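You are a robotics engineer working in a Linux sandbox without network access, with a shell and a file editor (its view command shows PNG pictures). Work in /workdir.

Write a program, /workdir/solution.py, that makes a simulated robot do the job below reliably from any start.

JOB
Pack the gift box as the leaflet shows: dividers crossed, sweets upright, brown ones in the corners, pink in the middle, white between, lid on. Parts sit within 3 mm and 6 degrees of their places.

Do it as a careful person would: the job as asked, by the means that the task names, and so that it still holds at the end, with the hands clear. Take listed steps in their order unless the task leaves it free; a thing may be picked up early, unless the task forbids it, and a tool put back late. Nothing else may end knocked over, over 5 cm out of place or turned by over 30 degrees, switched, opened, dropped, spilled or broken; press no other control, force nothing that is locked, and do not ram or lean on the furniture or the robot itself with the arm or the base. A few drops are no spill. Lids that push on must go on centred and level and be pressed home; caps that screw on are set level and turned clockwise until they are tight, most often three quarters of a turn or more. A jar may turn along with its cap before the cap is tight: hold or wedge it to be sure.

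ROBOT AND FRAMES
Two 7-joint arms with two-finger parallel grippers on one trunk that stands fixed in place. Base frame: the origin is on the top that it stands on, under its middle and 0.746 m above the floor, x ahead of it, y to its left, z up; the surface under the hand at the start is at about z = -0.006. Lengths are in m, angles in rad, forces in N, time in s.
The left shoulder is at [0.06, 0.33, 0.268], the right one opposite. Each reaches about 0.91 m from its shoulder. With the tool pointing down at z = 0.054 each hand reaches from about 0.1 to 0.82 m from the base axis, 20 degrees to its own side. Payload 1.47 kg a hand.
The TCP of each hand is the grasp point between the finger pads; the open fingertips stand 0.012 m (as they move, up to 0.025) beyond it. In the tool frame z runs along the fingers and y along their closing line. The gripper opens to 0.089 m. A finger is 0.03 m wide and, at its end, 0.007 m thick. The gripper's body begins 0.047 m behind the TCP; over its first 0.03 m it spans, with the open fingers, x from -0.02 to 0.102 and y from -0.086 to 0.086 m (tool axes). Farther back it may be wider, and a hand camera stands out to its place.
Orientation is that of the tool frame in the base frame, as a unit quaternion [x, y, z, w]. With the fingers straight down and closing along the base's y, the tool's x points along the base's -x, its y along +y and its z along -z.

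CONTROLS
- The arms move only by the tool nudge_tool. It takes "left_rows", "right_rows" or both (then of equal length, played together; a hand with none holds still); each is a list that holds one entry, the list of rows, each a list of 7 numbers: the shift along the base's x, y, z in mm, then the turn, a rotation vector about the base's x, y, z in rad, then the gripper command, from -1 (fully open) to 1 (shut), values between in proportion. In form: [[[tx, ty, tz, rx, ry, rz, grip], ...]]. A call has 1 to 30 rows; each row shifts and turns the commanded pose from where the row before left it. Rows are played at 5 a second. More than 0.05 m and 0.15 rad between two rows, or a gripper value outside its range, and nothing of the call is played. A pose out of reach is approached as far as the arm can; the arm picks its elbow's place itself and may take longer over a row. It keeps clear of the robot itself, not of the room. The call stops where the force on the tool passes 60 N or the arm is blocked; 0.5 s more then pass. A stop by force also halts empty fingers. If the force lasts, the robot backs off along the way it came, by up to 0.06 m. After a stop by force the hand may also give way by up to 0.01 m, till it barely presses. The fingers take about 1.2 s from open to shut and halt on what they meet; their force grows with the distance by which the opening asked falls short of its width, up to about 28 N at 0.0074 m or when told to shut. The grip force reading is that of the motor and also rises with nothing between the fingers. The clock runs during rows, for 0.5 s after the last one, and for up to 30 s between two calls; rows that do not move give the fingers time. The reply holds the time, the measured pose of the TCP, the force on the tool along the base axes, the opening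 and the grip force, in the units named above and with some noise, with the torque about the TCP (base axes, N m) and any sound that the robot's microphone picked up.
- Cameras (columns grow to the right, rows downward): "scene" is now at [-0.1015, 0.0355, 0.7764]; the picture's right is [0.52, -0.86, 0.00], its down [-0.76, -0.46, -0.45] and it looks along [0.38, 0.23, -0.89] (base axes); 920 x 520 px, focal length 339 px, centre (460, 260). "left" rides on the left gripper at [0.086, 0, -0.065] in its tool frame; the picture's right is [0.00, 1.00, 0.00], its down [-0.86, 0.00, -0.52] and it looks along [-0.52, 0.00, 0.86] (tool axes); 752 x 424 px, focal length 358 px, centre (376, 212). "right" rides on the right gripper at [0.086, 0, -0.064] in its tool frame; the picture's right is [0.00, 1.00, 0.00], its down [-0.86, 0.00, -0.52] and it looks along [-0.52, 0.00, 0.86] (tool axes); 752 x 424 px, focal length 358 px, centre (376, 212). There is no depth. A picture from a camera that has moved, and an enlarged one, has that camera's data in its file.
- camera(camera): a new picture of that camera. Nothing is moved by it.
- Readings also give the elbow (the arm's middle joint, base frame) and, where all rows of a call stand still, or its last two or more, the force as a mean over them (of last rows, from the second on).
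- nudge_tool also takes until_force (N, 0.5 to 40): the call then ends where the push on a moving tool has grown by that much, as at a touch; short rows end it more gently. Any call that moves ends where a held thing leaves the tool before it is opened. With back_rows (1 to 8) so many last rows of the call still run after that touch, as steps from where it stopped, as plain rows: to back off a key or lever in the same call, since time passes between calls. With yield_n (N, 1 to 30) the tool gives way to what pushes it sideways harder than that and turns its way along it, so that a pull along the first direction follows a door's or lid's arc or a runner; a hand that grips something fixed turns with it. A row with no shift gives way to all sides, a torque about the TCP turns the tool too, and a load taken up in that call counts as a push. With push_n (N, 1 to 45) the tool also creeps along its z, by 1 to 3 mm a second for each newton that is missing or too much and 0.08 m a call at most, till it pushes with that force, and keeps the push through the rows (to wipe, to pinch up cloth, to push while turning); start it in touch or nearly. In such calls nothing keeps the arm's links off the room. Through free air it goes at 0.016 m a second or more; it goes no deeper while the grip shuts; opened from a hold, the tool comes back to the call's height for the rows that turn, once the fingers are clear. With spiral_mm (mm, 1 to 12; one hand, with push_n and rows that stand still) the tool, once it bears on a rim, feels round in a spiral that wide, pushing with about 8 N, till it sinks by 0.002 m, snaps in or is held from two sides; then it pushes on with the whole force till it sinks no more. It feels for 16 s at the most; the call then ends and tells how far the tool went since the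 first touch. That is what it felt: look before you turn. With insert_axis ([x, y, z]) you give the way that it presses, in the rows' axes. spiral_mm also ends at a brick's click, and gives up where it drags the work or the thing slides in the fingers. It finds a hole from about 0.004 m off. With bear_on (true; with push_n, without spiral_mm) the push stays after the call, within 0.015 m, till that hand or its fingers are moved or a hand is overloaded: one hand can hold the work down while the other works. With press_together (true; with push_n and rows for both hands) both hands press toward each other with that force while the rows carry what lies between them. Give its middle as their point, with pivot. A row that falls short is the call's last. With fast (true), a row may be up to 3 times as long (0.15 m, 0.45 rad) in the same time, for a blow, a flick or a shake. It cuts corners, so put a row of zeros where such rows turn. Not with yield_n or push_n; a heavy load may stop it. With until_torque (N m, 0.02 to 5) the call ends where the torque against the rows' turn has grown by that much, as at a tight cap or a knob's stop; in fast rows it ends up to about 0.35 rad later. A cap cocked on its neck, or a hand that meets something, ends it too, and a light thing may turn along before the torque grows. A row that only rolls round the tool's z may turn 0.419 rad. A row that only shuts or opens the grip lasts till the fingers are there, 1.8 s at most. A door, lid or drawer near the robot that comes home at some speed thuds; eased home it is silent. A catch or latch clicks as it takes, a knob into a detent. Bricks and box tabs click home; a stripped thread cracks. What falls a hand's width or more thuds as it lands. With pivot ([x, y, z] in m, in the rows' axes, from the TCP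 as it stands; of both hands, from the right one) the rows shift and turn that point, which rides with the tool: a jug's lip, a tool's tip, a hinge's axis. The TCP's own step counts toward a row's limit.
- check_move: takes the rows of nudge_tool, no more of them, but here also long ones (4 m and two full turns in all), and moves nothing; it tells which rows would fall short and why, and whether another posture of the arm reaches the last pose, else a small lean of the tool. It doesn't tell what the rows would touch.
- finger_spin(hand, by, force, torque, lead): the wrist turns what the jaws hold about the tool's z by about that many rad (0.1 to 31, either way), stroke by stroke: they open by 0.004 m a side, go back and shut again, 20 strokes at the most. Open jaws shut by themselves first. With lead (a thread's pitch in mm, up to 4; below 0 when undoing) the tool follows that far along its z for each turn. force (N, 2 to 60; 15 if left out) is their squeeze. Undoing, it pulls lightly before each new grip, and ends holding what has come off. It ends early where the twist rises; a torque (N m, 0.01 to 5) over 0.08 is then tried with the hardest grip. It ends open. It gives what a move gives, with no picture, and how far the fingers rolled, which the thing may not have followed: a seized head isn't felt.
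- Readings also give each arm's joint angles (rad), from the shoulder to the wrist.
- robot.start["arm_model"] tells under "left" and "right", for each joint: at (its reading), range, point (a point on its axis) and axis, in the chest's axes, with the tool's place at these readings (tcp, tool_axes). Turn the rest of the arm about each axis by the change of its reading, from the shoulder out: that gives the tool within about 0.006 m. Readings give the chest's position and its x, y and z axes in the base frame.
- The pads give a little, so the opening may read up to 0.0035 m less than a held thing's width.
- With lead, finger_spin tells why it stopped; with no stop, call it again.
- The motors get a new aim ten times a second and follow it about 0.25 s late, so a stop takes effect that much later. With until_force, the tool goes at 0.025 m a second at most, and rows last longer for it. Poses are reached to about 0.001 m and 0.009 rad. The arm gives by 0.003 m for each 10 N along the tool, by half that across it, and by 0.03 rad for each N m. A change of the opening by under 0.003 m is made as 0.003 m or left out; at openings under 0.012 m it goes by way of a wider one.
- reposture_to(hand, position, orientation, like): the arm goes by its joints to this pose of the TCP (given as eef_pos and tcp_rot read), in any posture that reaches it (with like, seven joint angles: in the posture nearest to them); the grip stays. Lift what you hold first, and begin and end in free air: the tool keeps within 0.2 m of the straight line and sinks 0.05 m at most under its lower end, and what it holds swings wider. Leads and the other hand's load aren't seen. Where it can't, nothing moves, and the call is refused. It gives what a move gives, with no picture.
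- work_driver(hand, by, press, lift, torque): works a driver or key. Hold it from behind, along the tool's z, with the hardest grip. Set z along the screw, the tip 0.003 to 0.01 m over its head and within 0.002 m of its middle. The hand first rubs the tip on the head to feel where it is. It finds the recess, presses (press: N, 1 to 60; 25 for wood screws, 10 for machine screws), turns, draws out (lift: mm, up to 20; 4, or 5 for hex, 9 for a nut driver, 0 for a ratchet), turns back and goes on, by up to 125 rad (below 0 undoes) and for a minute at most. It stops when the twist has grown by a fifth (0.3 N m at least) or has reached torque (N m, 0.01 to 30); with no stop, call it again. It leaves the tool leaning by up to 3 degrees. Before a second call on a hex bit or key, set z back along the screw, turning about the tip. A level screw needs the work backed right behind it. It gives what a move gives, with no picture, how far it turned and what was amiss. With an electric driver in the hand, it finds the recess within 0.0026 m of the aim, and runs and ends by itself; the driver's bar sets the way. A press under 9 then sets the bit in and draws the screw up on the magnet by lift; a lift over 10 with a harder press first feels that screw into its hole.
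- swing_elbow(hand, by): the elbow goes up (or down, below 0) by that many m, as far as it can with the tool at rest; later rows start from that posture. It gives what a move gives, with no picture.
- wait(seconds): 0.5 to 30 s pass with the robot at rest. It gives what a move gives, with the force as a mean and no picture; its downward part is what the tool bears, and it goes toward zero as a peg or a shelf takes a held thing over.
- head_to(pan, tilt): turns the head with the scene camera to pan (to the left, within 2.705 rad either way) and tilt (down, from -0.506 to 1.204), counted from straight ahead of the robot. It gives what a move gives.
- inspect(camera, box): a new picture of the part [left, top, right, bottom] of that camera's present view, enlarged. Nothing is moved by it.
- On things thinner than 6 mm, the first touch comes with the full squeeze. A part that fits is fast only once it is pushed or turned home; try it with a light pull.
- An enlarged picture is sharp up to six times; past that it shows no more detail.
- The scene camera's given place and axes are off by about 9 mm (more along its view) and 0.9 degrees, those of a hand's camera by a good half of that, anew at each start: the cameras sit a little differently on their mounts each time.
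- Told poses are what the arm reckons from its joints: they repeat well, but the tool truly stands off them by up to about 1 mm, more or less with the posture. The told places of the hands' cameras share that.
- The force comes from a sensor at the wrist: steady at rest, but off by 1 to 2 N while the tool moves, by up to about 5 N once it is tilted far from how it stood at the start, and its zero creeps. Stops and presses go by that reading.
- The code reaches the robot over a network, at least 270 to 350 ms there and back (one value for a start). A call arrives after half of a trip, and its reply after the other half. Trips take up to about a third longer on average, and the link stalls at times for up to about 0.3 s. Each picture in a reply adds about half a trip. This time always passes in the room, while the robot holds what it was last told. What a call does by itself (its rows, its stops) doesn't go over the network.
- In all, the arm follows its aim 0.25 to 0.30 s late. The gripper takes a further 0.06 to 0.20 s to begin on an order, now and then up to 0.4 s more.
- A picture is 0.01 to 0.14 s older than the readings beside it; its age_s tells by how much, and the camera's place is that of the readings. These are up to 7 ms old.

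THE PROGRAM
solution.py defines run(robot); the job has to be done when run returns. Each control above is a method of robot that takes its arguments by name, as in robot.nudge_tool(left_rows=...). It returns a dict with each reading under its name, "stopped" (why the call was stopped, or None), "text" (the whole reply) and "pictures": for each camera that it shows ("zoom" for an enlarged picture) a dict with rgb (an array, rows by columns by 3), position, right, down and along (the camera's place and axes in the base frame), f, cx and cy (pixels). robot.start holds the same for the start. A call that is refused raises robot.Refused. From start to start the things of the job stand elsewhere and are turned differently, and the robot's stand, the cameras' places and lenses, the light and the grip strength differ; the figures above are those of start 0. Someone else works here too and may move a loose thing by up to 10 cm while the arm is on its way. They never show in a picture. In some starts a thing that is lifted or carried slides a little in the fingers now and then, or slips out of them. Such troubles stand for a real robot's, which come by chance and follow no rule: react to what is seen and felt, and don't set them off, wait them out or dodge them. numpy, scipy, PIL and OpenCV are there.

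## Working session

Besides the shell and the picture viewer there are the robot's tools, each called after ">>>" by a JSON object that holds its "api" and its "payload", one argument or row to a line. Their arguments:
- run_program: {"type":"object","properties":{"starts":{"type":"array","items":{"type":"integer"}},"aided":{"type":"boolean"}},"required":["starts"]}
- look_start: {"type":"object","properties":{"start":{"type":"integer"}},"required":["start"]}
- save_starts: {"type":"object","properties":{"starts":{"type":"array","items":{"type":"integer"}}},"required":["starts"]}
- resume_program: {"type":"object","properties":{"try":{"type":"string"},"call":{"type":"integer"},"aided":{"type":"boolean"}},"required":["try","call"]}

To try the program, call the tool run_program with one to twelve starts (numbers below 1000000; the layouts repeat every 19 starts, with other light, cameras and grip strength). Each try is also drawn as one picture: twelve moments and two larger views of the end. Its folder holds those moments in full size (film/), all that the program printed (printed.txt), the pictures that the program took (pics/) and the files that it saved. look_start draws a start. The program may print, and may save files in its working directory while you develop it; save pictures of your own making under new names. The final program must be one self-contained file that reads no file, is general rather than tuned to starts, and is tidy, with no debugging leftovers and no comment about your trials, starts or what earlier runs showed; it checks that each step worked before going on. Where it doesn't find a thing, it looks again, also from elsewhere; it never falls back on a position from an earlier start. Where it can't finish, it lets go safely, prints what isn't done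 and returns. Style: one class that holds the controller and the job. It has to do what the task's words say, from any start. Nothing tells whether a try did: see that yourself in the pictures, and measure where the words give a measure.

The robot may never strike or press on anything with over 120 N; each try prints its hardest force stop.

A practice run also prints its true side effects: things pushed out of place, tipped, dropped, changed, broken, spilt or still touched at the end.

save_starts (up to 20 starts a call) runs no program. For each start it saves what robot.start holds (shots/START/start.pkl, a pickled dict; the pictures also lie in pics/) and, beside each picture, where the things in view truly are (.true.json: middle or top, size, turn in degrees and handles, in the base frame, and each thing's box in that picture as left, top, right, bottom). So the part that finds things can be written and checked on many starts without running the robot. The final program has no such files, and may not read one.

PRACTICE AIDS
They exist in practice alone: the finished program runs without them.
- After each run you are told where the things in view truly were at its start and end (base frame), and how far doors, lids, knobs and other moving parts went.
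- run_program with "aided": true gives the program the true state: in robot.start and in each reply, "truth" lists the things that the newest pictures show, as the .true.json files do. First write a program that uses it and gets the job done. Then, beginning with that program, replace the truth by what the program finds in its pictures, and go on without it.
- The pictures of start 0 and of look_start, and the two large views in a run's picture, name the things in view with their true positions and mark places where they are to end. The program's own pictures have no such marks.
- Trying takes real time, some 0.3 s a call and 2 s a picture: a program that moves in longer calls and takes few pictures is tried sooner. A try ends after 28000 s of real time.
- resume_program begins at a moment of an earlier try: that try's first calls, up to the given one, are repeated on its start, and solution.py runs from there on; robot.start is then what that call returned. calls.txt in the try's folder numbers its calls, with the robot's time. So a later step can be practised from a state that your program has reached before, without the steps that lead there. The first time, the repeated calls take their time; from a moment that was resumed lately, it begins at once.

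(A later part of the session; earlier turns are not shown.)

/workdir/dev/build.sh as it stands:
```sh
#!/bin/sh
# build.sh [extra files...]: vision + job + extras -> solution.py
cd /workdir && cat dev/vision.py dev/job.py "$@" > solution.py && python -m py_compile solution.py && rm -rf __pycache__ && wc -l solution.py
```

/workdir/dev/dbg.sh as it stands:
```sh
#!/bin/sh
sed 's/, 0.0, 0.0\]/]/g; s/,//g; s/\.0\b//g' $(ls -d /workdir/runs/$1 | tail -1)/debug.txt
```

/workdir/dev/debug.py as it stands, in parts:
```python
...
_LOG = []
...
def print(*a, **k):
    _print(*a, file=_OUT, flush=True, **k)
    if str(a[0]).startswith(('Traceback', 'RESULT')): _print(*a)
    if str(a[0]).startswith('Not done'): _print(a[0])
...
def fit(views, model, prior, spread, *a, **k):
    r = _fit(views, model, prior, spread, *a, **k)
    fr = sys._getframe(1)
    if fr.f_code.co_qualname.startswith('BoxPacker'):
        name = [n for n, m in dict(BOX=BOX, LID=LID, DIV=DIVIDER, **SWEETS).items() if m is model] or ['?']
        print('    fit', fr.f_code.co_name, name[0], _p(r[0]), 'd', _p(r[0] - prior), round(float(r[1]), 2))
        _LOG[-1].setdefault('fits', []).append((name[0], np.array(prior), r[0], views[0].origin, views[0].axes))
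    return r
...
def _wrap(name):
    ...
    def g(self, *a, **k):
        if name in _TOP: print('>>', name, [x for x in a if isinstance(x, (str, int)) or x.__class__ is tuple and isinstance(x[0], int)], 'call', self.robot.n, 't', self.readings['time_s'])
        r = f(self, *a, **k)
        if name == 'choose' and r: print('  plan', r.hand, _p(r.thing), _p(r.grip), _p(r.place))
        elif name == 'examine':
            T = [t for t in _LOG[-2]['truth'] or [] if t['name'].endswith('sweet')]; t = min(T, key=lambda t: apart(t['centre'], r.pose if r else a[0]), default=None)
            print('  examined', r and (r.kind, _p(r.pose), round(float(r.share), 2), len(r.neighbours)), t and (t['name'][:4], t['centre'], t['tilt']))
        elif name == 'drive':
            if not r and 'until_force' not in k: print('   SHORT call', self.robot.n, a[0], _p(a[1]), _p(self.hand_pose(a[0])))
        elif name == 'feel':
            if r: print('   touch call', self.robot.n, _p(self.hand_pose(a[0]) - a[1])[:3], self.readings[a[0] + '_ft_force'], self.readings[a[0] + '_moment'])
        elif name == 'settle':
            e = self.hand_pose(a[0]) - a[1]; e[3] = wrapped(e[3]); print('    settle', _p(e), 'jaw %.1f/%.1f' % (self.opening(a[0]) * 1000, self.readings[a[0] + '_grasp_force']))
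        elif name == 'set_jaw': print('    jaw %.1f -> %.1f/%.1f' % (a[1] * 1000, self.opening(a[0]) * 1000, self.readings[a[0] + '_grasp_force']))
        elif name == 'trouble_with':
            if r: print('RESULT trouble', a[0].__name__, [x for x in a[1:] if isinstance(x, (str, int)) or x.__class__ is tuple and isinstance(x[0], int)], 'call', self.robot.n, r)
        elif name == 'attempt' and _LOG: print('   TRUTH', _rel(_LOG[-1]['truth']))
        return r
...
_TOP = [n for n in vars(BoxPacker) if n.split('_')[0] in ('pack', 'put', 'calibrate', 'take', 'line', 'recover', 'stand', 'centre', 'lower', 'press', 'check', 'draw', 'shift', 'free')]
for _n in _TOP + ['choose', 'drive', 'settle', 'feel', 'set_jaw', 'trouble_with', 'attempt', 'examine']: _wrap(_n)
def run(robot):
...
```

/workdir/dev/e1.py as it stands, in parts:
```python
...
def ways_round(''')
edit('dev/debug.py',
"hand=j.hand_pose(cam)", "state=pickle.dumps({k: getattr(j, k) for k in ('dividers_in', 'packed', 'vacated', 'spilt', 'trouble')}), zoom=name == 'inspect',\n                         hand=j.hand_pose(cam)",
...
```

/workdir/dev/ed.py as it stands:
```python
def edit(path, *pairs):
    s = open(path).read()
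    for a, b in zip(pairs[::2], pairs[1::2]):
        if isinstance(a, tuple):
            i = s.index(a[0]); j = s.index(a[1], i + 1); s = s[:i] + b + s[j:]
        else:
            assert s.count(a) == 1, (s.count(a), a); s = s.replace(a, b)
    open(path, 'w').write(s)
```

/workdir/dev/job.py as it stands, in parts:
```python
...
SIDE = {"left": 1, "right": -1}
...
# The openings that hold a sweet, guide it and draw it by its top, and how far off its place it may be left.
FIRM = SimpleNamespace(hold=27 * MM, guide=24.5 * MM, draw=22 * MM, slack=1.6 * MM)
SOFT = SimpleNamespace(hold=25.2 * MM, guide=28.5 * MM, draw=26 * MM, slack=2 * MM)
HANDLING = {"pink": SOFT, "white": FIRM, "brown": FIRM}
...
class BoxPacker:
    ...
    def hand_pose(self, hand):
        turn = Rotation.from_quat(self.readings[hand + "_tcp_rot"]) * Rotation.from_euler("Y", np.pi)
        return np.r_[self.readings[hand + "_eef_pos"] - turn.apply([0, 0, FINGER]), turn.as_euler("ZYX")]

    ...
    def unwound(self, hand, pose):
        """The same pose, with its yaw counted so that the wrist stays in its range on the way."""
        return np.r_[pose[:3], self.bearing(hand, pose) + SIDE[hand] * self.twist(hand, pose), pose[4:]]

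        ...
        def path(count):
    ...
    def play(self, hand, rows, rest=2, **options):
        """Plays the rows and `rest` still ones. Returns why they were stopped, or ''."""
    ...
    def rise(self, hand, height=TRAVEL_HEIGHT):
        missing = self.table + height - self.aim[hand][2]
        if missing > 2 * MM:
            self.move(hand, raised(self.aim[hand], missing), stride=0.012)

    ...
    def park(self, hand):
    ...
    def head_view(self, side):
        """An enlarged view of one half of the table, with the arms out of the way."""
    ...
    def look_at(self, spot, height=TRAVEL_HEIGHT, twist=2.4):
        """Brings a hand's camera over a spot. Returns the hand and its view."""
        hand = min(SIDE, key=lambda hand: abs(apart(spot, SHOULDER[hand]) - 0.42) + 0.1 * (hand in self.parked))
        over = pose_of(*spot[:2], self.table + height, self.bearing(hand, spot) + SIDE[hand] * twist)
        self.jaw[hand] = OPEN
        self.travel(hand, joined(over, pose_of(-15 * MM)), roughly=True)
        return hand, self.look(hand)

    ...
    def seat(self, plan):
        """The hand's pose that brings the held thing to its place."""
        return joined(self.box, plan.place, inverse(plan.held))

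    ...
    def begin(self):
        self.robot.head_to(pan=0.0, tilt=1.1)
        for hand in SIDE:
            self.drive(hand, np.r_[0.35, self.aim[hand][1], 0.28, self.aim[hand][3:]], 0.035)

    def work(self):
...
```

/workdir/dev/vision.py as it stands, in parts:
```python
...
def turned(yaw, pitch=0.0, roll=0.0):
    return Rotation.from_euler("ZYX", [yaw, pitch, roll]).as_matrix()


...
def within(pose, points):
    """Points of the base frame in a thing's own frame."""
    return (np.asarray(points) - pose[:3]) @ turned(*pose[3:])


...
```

>>> {"api": "run_program", "payload": {
  "starts": [14,70],
  "aided": true
}}

```text
start 14: the program ran to its end; ended at 1126 s after 589 calls; force stops 0; side effects: none; picture: runs/064_start14/film.png
truly, at the start (base frame, m): 
truly, at the end (base frame, m): gift box middle [0.342, -0.008, 0.013], turned -95.0 degrees; gold divider middle [0.318, -0.006, 0.008], turned -95.0 degrees; gold divider middle [0.366, -0.01, 0.008], turned -95.0 degrees; gold divider middle [0.344, 0.016, 0.008], turned -4.0 degrees; gold divider middle [0.34, -0.032, 0.008], turned -5.0 degrees; chocolate sweet middle [0.387, -0.06, 0.012], turned 130.0 degrees; chocolate sweet middle [0.298, 0.044, 0.012], turned 146.0 degrees; chocolate sweet middle [0.394, 0.035, 0.012], turned -161.0 degrees; chocolate sweet middle [0.292, -0.052, 0.012], turned -82.0 degrees; coconut sweet middle [0.346, 0.039, 0.012], turned -50.0 degrees; coconut sweet middle [0.338, -0.057, 0.012], turned 15.0 degrees; coconut sweet middle [0.39, -0.011, 0.012], turned 70.0 degrees; coconut sweet middle [0.295, -0.005, 0.012], turned 116.0 degrees; strawberry sweet middle [0.342, -0.01, 0.012], turned -167.0 degrees; gift box lid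 middle [0.341, -0.008, 0.037], turned 175.0 degrees; spiked wheel middle [0.24, -0.994, 0.0], turned -27.0 degrees
RESULT trouble put_lid [] call 521 it slipped out of the fingers

start 70: the program ran to its end; ended at 1123 s after 570 calls; force stops 0; side effects: none; picture: runs/064_start70/film.png
truly, at the start (base frame, m): 
truly, at the end (base frame, m): gift box middle [0.384, -0.036, 0.015], turned 96.0 degrees; gold divider middle [0.36, -0.038, 0.01], turned -84.0 degrees; gold divider middle [0.408, -0.033, 0.01], turned -84.0 degrees; gold divider middle [0.381, -0.012, 0.01], turned 6.0 degrees; gold divider middle [0.387, -0.06, 0.01], turned 6.0 degrees; chocolate sweet middle [0.426, 0.017, 0.015], turned -155.0 degrees; chocolate sweet middle [0.33, 0.007, 0.015], turned -172.0 degrees; chocolate sweet middle [0.342, -0.089, 0.015], turned -89.0 degrees; chocolate sweet middle [0.435, -0.079, 0.015], turned -78.0 degrees; coconut sweet middle [0.432, -0.03, 0.015], turned 19.0 degrees; coconut sweet middle [0.388, -0.084, 0.015], turned 3.0 degrees; coconut sweet middle [0.378, 0.013, 0.015], turned 51.0 degrees; coconut sweet middle [0.337, -0.04, 0.015], turned 128.0 degrees; strawberry sweet middle [0.385, -0.036, 0.015], turned 111.0 degrees; gift box lid middle [0.383, -0.036, 0.04], turned -174.0 degrees; decoration block middle [0.162, 1.031, 0.011], turned -85.0 degrees
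RESULT trouble pack_divider [1] call 57 it is not where it was seen
RESULT trouble put_lid [] call 517 the hand did not get where it should
```

```bash
cd /workdir && for s in 14 70; do echo == $s; grep -A8 ">> press_div" runs/064_start$s/debug.txt | grep touch; grep -c ">> draw" runs/064_start$s/debug.txt; grep TRUTH runs/064_start$s/debug.txt | tail -1;  dev/dbg.sh 064_start$s | sed -n '/>> put_lid/,$p' | cut -c1-200 | grep -v "look\|measure_box" | head -42; done
```

```text
== 14
   touch call 151 [0.4, -0.4, 5.9] [0.0, 0.1, 0.6] [-0.01, 0.01, -0.02]
   touch call 159 [0.3, 0.6, 5.3] [0.6, -0.2, 0.5] [0.03, 0.07, -0.02]
5
   TRUTH divi 0.1 z4; divi 0.1 z4; divi 0.1 z4 t179; divi 0.1 z4 t180; choc 1.4 z4; choc 0.4 z4; choc 0.6 z4; choc 2.0 z4; coco 0.8 z4; coco 1.2 z4; coco 1.2 z4; coco 1.4 z4; stra 2.0 z4; lid 1.0 z24
>> put_lid [] call 482 t 926.1
>> check_sweets [] call 482 t 926.1
    fit offset white [-47.6 -0 20.6 180] d [0.4 -0 0 0] 0.97
    fit offset white [-0.3 -48.9 20.6 -90] d [-0.3 -0.9 0 0] 0.98
    fit offset pink [0.4 -1.4 20.6 0] d [0.4 -1.4 0 0] 1
    fit offset white [-0.3 48.1 20.6 90] d [-0.3 0.1 0 0] 0.97
    fit offset white [47.8 -0.3 20.6 0] d [-0.2 -0.3 0 0] 1
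>> centre_sweet [(-1 -1)] call 490 t 931.8
>> centre_sweet [(-1 0)] call 490 t 931.8
>> centre_sweet [(-1 1)] call 490 t 931.8
>> centre_sweet [(0 -1)] call 490 t 931.8
>> centre_sweet [(0 0)] call 490 t 931.8
>> centre_sweet [(0 1)] call 490 t 931.8
>> centre_sweet [(1 -1)] call 490 t 931.8
  examined ('brown' [386.9 -61.3 14.7 0] 0.61 7) ('choc' [0.387 -0.062 0.012] 0)
  plan right [385.5 -59.6 13.8 -49.7] [-10.5 0 6.9 0] [48 -48 20.6 -45]
>> draw_to_middle [(1 -1)] call 500 t 952.4
>> centre_sweet [(1 0)] call 503 t 958.7
>> centre_sweet [(1 1)] call 503 t 958.7
  plan left [296.9 391.2 -6.8 321.5] [0 0 22.5 0] [0 0 23.5 0]
  plan left [302.3 384.9 -6.8 321.8] [0 0 22.5 0] [0 0 23.5 0]
>> take [] call 512 t 977.8
    settle [0.2 0.4 0.4 -0 0.3 0] jaw 60.1/0
    jaw 30 -> 37.6/16.8
   STOPPED call 520 stopped in row 5 (left hand): the held thing left the tool; the commanded pose is now the measured one
RESULT trouble put_lid [] call 521 it slipped out of the fingers
>> recover [] call 521 t 996.2
    jaw 60 -> 60.1/0
   TRUTH divi 0.1 z4; divi 0.1 z4; divi 1.4 z4 t180; divi 0.1 z4 t180; choc 2.4 z4; choc 1.4 z4; choc 0.6 z4; choc 1.1 z4; coco 1.4 z4; coco 1.2 z4; coco 1.2 z4; coco 1.4 z4; stra 2 z4
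>> put_lid [] call 522 t 998.2
>> check_sweets [] call 522 t 998.2
    fit offset white [-47.5 -0.1 20.6 180] d [0.5 -0.1 0 0] 1
    fit offset white [-0.3 -48.9 20.6 -90] d [-0.3 -0.9 0 0] 1
    fit offset pink [0.4 -1.3 20.6 0] d [0.4 -1.3 0 0] 1
    fit offset white [-0.2 48.3 20.6 90] d [-0.2 0.3 0 0] 0.9
    fit offset white [48 -0.4 20.6 0] d [-0 -0.4 0 0] 1
>> centre_sweet [(-1 -1)] call 530 t 1006.9
>> centre_sweet [(-1 0)] call 530 t 1006.9
>> centre_sweet [(-1 1)] call 530 t 1006.9
>> centre_sweet [(0 -1)] call 530 t 1006.9
>> centre_sweet [(0 0)] call 530 t 1006.9
>> centre_sweet [(0 1)] call 530 t 1006.9
== 70
   touch call 155 [-0.1, -0.2, 6.3] [-0.1, -0.2, 1.0] [0.07, -0.03, -0.03]
   touch call 165 [0.2, 0.2, 6.4] [0.1, -0.4, 0.9] [0.03, 0.05, 0.0]
5
   TRUTH divi 0.5 z4; divi 0.5 z4; divi 0.5 z4 t180; divi 0.5 z4 t180; choc 0.8 z4; choc 1.3 z4; choc 0.8 z4; choc 1.8 z4; coco 1.0 z4; coco 1.1 z4; coco 1.6 z4; coco 1.3 z4; stra 1.0 z4; lid 1.0 z24
>> put_lid [] call 487 t 973.3
>> check_sweets [] call 487 t 973.3
    fit offset white [-47.1 1.2 20.6 180] d [0.9 1.2 0 0] 0.95
    fit offset white [-1 -48.7 20.6 -90] d [-1 -0.7 0 0] 1
    fit offset pink [0.6 0.4 20.6 0] d [0.6 0.4 0 0] 1
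    fit offset white [-0.5 50.5 20.6 90] d [-0.5 2.5 0 0] 0.77
    fit offset white [48.6 0.5 20.6 0] d [0.6 0.5 0 0] 0.98
>> centre_sweet [(-1 -1)] call 495 t 979.1
>> centre_sweet [(-1 0)] call 495 t 979.1
>> centre_sweet [(-1 1)] call 495 t 979.1
>> centre_sweet [(0 -1)] call 495 t 979.1
>> centre_sweet [(0 0)] call 495 t 979.1
>> centre_sweet [(0 1)] call 495 t 979.1
  examined ('white' [378.4 13.1 17.3 0] 0.52 8) ('coco' [0.379 0.013 0.015] 0)
  plan left [378.6 13.4 15.7 96.2] [-0 0 6.9 0] [0 48 20.6 90]
>> draw_to_middle [(0 1)] call 502 t 988.6
    fit offset white [-0.3 48.9 20.6 90] d [-0.3 0.9 0 0] 0.92
>> centre_sweet [(1 -1)] call 504 t 994.4
>> centre_sweet [(1 0)] call 504 t 994.4
>> centre_sweet [(1 1)] call 504 t 994.4
   check ['left_rows'] left hand would fall short: row 6 (row 6: the arm would meet the robot's body; short by 0.004 m and 0 rad; another posture of th
  plan left [239 393.9 -4.9 94.3] [0 0 22.5 0] [0 0 23.5 0]
  plan left [233.2 381.4 -4.9 93.5] [0 0 22.5 0] [0 0 23.5 0]
>> take [] call 514 t 1012.3
   FELL call 515 left hand out of reach approached as far as the arm can: row 1 (row 1: the arm would meet the robot's body; short by 0.01 m and 0 rad)
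   FELL call 516 left hand out of reach approached as far as the arm can: row 1 (row 1: the arm would meet the robot's body; short by 0.01 m and 0 rad)
   FELL call 517 left hand out of reach approached as far as the arm can: row 1 (row 1: the arm would meet the robot's body; short by 0.01 m and 0 rad)
   SHORT call 517 left [233.2 381.8 39.6 93.6] [234.5 382 70.7 93.2 0.2 0.1]
RESULT trouble put_lid [] call 517 the hand did not get where it should
>> recover [] call 517 t 1016.2
   TRUTH divi 0.5 z4; divi 0.5 z4; divi 0.5 z4 t180; divi 0.5 z4 t180; choc 0.8 z4; choc 1.4 z4; choc 0.8 z4; choc 1.8 z4; coco 0.3 z4; coco 1.6 z4; coco 1 z4; coco 0.7 z4; stra 0 z4
>> put_lid [] call 517 t 1016.2
>> check_sweets [] call 517 t 1016.2
    fit offset white [-47.1 1.2 20.6 180] d [0.9 1.2 0 0] 0.98
    fit offset white [-1 -48.8 20.6 -90] d [-1 -0.8 0 0] 1
    fit offset pink [0.6 0.3 20.6 0] d [0.6 0.3 0 0] 1
    fit offset white [-0.5 50.3 20.6 90] d [-0.5 2.3 0 0] 0.73
    fit offset white [48.7 0.6 20.6 0] d [0.7 0.6 0 0] 0.98
>> centre_sweet [(-1 -1)] call 525 t 1025.2
>> centre_sweet [(-1 0)] call 525 t 1025.2
>> centre_sweet [(-1 1)] call 525 t 1025.2
>> centre_sweet [(0 -1)] call 525 t 1025.2
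```

```bash
cd /workdir && python - <<'E'
import sys; sys.path.insert(0,'dev')
from ed import edit
edit('dev/debug.py',
"        elif name == 'drive':","        elif name == 'offset': print('  OFFSET', sys._getframe(1).f_code.co_name, a[0], (r * 1000).round(1), 'hand', ((turned(self.box[3] - self.aim[a[1]][3]) @ np.r_[r.clip(-1, 1), 0])[:2] * 1000).round(1))\n        elif name == 'drive':",
"'attempt', 'examine']","'attempt', 'examine', 'offset']",
"if fr.f_code.co_qualname.startswith('BoxPacker'):","if fr.f_code.co_qualname.startswith('BoxPacker') and fr.f_code.co_name != 'offset':")
E
for s in 14 70; do dev/dbg.sh 064_start$s | sed -n '/>> pack_sweet/,/>> put_lid/p' | grep ">> pack_sw\|fit offset\|>> draw\|measure_held\|jaw 2[2-8]" | grep -v settle | sed 's/.*fit measure_held [a-z]* .* d/ H/; s/.*fit offset .* d/ O/; s/call.*//' | tr -s ' ' | tr -d '\n' | sed 's/>> pack/\n/g'; echo; done
```

```text
_sweet [(0 0)]  jaw 25.2 -> 30/10.7 H [-1.3 -0.5 0 0] 0.82 H [-0.9 -0.6 0 0] 0.84 jaw 28.5 -> 28.7/0 O [0.3 -2.5 0 0] 1>> draw_to_middle [(0 0)]  O [0.3 -2.5 0 0] 1 jaw 26 -> 26.4/0.2 O [0.3 -1.3 0 0] 1
_sweet [(0 1)]  jaw 27 -> 31.7/8.2 H [-0.1 -0.2 0 0] 0.88 H [-0.2 -0.2 0 0] 0.84 jaw 24.5 -> 24.4/0 O [-0.3 0.1 0 0] 0.83
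_sweet [(1 0)]  jaw 27 -> 31.4/7.7 H [0.1 -0.1 0 0] 0.79 H [-0.4 -0.2 0 0] 0.76 jaw 24.5 -> 24.1/0.1 O [-0.2 -0.3 0 0] 1
_sweet [(-1 0)]  jaw 27 -> 32/10.2 H [-0.6 -0.2 0 0] 0.69 H [-0.4 0.1 0 0] 0.62 jaw 24.5 -> 24.8/0 O [0.3 -0.1 0 0] 0.98
_sweet [(0 -1)]  jaw 27 -> 32/11 H [0.1 0 0 0] 0.74 H [0.4 -0.1 0 0] 0.69 jaw 24.5 -> 24.8/0.3 O [1.1 1.5 0 0] 0.78>> draw_to_middle [(0 -1)]  O [1.1 1.4 0 0] 0.77 jaw 22 -> 24.4/4.1 O [-0 -0.9 0 0] 0.72
_sweet [(1 1)]  jaw 27 -> 32/10.7 H [0.5 0.5 0 0] 0.82 H [0.5 0.1 0 0] 0.69 jaw 24.5 -> 24.8/0>> draw_to_middle [(1 1)]  jaw 22 -> 23.1/2.7
_sweet [(-1 1)]  jaw 27 -> 31.7/10.3 H [0.3 -0.4 0 0] 1.03 H [-0.3 -0.1 0 0] 0.79 jaw 24.5 -> 24.4/0.1
_sweet [(1 -1)]  jaw 27 -> 32/10.3 H [0.8 -0.4 0 0] 1 H [0.7 -0.3 0 0] 0.93 jaw 24.5 -> 24.8/0
_sweet [(-1 -1)]  jaw 27 -> 32/11.1 H [0.2 -0.1 0 0] 0.87 H [0.3 -0.2 0 0] 0.74 jaw 24.5 -> 24.8/0.3

_sweet [(0 0)]  jaw 25.2 -> 28.8/7.2 H [-0.3 1.1 0 0] 0.68 H [-0.2 0.8 0 0] 0.65 jaw 28.5 -> 28.5/0 O [0.8 0.3 0 0] 0.95
_sweet [(0 1)]  jaw 27 -> 31.2/9.7 H [0.6 0.3 0 0] 0.86 H [-0.4 0.1 0 0] 0.83 jaw 24.5 -> 24/0.1 O [-1.4 0.8 0 0] 0.78>> draw_to_middle [(0 1)]  O [-1.4 0.8 0 0] 0.8 jaw 22 -> 23.2/2.8 O [-0.3 1 0 0] 0.78
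_sweet [(1 0)]  jaw 27 -> 31.5/9.9 H [0.8 0.1 0 0] 0.59 H [-0.1 0 0 0] 0.67 jaw 24.5 -> 24.5/0.1 O [1.7 -0.7 0 0] 1>> draw_to_middle [(1 0)]  O [2 -1.1 0 0] 1 jaw 22 -> 23.2/2.8 O [0.8 0.1 0 0] 1
_sweet [(-1 0)]  jaw 27 -> 32/10.9 H [0.6 -0.4 0 0] 0.77 H [0.9 -0.4 0 0] 0.86 jaw 24.5 -> 24.8/0 O [1.3 0.6 0 0] 0.82
_sweet [(0 -1)]  jaw 27 -> 32/10.5 H [1.1 -0.5 0 0] 0.82 H [0.2 -0.8 0 0] 0.78 jaw 24.5 -> 24.8/0.6 O [-1.2 -0.7 0 0] 1
_sweet [(1 1)]  jaw 27 -> 32/10.8 H [-0.3 -0.1 0 0] 0.8 H [0.5 -0 0 0] 1 jaw 24.5 -> 24.8/0.3>> draw_to_middle [(1 1)]  jaw 22 -> 24/4.6
_sweet [(-1 1)]  jaw 27 -> 31.5/9.7 H [-0.6 -0.5 0 0] 0.95 H [-1 0 0 0] 0.68 jaw 24.5 -> 24.5/0
_sweet [(1 -1)]  jaw 27 -> 32/9.1 H [-0.2 -0.3 0 0] 0.89 H [-0.4 -0 0 0] 0.93 jaw 24.5 -> 24.8/0.2
_sweet [(-1 -1)]  jaw 27 -> 32/9.1 H [0.3 -0.2 0 0] 0.95 H [0.3 0 0 0] 0.74 jaw 24.5 -> 24.8/0.1
```

```bash
cd /workdir && sed -n '/^51[5-9]\|^52[01]/p' runs/064_start14/calls.txt | cut -c1-260; dev/dbg.sh 064_start14 | sed -n '/call 522/,$p' | grep "plan left"; grep -B3 "left the tool" runs/06[14]_*/debug.txt | cut -c1-150
```

```text
515 983.0 s nudge_tool
516 986.7 s nudge_tool
517 989.2 s nudge_tool
518 991.2 s nudge_tool
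519 993.5 s nudge_tool
520 995.0 s nudge_tool
521 996.2 s nudge_tool
  plan left [303.7 370.7 -6.8 307.2] [0 0 22.5 0] [0 0 23.5 0]
  plan left [309.5 364.5 -6.8 307.5] [0 0 22.5 0] [0 0 23.5 0]
runs/061_start14/debug.txt-    settle [0.2, 0.0, -0.4, -0.1, 0.2, 0.6] jaw 43.9/0.1
runs/061_start14/debug.txt-    jaw 26.0 -> 28.7/7.1
runs/061_start14/debug.txt->> line_up [] call 160 t 354.1
runs/061_start14/debug.txt:   STOPPED call 162 stopped in row 4 (right hand): the held thing left the tool; the commanded pose is now the measured one
--
runs/061_start32/debug.txt-    fit measure_box BOX [390.2, -36.0, -5.2, 6.5, 0.0, 0.0] d [0.3, -0.6, -0.2, -0.0, 0.0, 0.0] 0.71
runs/061_start32/debug.txt-    fit offset white [-50.5, 1.0, 20.6, 180.0, 0.0, 0.0] d [-2.5, 1.0, 0.0, 0.0, 0.0, 0.0] 0.77
runs/061_start32/debug.txt-    settle [0.2, 0.4, 0.0, -0.4, 0.2, 0.0] jaw 37.4/0.0
runs/061_start32/debug.txt:   STOPPED call 496 stopped in row 3 (left hand): the held thing left the tool; the commanded pose is now the measured one
--
runs/061_start32/debug.txt->> take [] call 520 t 996.0
runs/061_start32/debug.txt-    settle [-0.1, -0.0, -0.1, 0.1, -0.1, 0.1] jaw 59.5/0.0
runs/061_start32/debug.txt-    jaw 30.0 -> 38.1/21.7
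runs/061_start32/debug.txt:   STOPPED call 526 stopped in row 5 (left hand): the held thing left the tool; the commanded pose is now the measured one
--
runs/061_start4/debug.txt-    settle [0.1, 0.2, -0.5, -0.2, 0.3, -0.0] jaw 20.1/0.1
runs/061_start4/debug.txt-    jaw 0.0 -> 2.3/24.5
runs/061_start4/debug.txt->> line_up [] call 104 t 240.3
runs/061_start4/debug.txt:   STOPPED call 105 stopped in row 6 (left hand): the held thing left the tool; the commanded pose is now the measured one
--
runs/061_start4/debug.txt-    fit measure_box BOX [356.0, 26.6, -9.3, 8.7, 0.0, 0.0] d [0.4, -0.8, -0.0, -0.0, 0.0, 0.0] 0.74
runs/061_start4/debug.txt-    fit offset white [-50.2, -0.7, 20.6, 180.0, 0.0, 0.0] d [-2.2, -0.7, 0.0, 0.0, 0.0, 0.0] 0.83
runs/061_start4/debug.txt-    settle [-0.7, 0.4, 0.1, 0.1, 0.6, 0.0] jaw 37.6/0.2
runs/061_start4/debug.txt:   STOPPED call 416 stopped in row 3 (left hand): the held thing left the tool; the commanded pose is now the measured one
--
runs/061_start4/debug.txt->> take [] call 549 t 1024.9
runs/061_start4/debug.txt-    settle [-0.0, -0.2, 0.4, 0.1, 0.4, -0.0] jaw 43.9/0.1
runs/061_start4/debug.txt-    jaw 27.0 -> 31.4/13.4
runs/061_start4/debug.txt:   STOPPED call 555 stopped in row 6 (left hand): the held thing left the tool; the commanded pose is now the measured one
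--
runs/061_start4/debug.txt->> take [] call 738 t 1384.8
runs/061_start4/debug.txt-    settle [0.1, 0.3, 0.4, -0.1, 0.1, -0.2] jaw 43.6/0.0
runs/061_start4/debug.txt-    jaw 27.0 -> 32.0/16.3
runs/061_start4/debug.txt:   STOPPED call 743 stopped in row 5 (left hand): the held thing left the tool; the commanded pose is now the measured one
--
runs/061_start5/debug.txt->> take [0] call 128 t 266.4
runs/061_start5/debug.txt-    settle [0.2, 0.4, 0.1, -0.3, -0.1, 0.3] jaw 20.1/0.0
runs/061_start5/debug.txt-    jaw 0.0 -> 2.4/24.2
runs/061_start5/debug.txt:   STOPPED call 133 stopped in row 6 (left hand): the held thing left the tool; the commanded pose is now the measured one
--
runs/061_start70/debug.txt-    settle [0.2, -0.8, 0.1, -0.1, 0.1, 0.3] jaw 44.0/0.1
runs/061_start70/debug.txt-    jaw 26.0 -> 28.5/5.2
runs/061_start70/debug.txt->> line_up [] call 171 t 372.3
runs/061_start70/debug.txt:   STOPPED call 174 stopped in row 3 (right hand): the held thing left the tool; the commanded pose is now the measured one
--
runs/061_start70/debug.txt-    settle [0.0, 0.1, -0.2, 0.2, 0.1, -0.2] jaw 44.0/0.0
runs/061_start70/debug.txt-    jaw 27.0 -> 28.5/2.3
runs/061_start70/debug.txt-    jaw 24.0 -> 26.7/6.9
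runs/061_start70/debug.txt:   STOPPED call 195 stopped in row 4 (right hand): the held thing left the tool; the commanded pose is now the measured one
--
runs/061_start70/debug.txt-    jaw 27.0 -> 26.5/0.1
runs/061_start70/debug.txt-    jaw 24.0 -> 24.5/1.9
runs/061_start70/debug.txt-    jaw 21.0 -> 24.5/6.9
runs/061_start70/debug.txt:   STOPPED call 978 stopped in row 5 (right hand): the held thing left the tool; the commanded pose is now the measured one
--
runs/064_start14/debug.txt->> take [] call 512 t 977.8
runs/064_start14/debug.txt-    settle [0.2, 0.4, 0.4, -0.0, 0.3, 0.0] jaw 60.1/0.0
runs/064_start14/debug.txt-    jaw 30.0 -> 37.6/16.8
runs/064_start14/debug.txt:   STOPPED call 520 stopped in row 5 (left hand): the held thing left the tool; the commanded pose is now the measured one
```

```bash
cd /workdir && sed -i 's/guide=24.5 \* MM, draw=22 \* MM/guide=24.5 * MM, draw=21 * MM/; s/guide=28.5 \* MM, draw=26 \* MM/guide=25.5 * MM, draw=25.5 * MM/' dev/job.py && cat > dev/d1.py <<'E'
# drop divider k at fraction f of its way; then survey
class _Stop(Exception): pass
def _main(j):
    rng = np.random.default_rng(int(j.robot.start['pictures']['scene']['rgb'][::40, ::40].sum()))
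    k, f = int(rng.choice([0, 0, 1, 2, 2, 3])), rng.uniform(0.03, 0.95)
    line_up = j.line_up
    def lu(plan, *a):
        if j.dividers_in != k: return line_up(plan, *a)
        h = plan.hand; j.rise(h)
        g = j.unwound(h, j.seat(plan)); g[2] = j.aim[h][2]
        rows = j.rows(h, j.aim[h], g, .035); rows = rows[:int(f * len(rows)) + 1]
        for r in rows[-2:]: r[6] = .75
        j.jaw[h] = .012; j.play(h, rows); j.play(h, []); j.aim[h] = j.unwound(h, j.hand_pose(h)); j.load = None
        j.at = j.aim[h].copy(); raise _Stop
    j.line_up = lu
    try: j.begin(); j.work()
    except _Stop: pass
    for s in SIDE: j.head_view(s)
    print('RESULT k', k, 'f %.2f' % f, 'call', j.robot.n)
    for tw in (2.4, 0.9): j.look_at(j.at, 0.14, tw)
    T = {tuple(t['centre']): t for e in _LOG[-4:] for t in e['truth'] or [] if 'divider' in t['name'] and 3 < t['tilt'] < 177}
    print('RESULT', [((within(j.box, t['centre']) * 1000).round().tolist(), ((np.array(t['foot_top_z']) - j.table) * 1000).round().tolist(), t['tilt']) for t in T.values()])
    for h in SIDE: j.park(h)
    j.robot.head_to(pan=2.7, tilt=-.5)
E
dev/build.sh dev/debug.py dev/d1.py
```

```text
1601 solution.py
```

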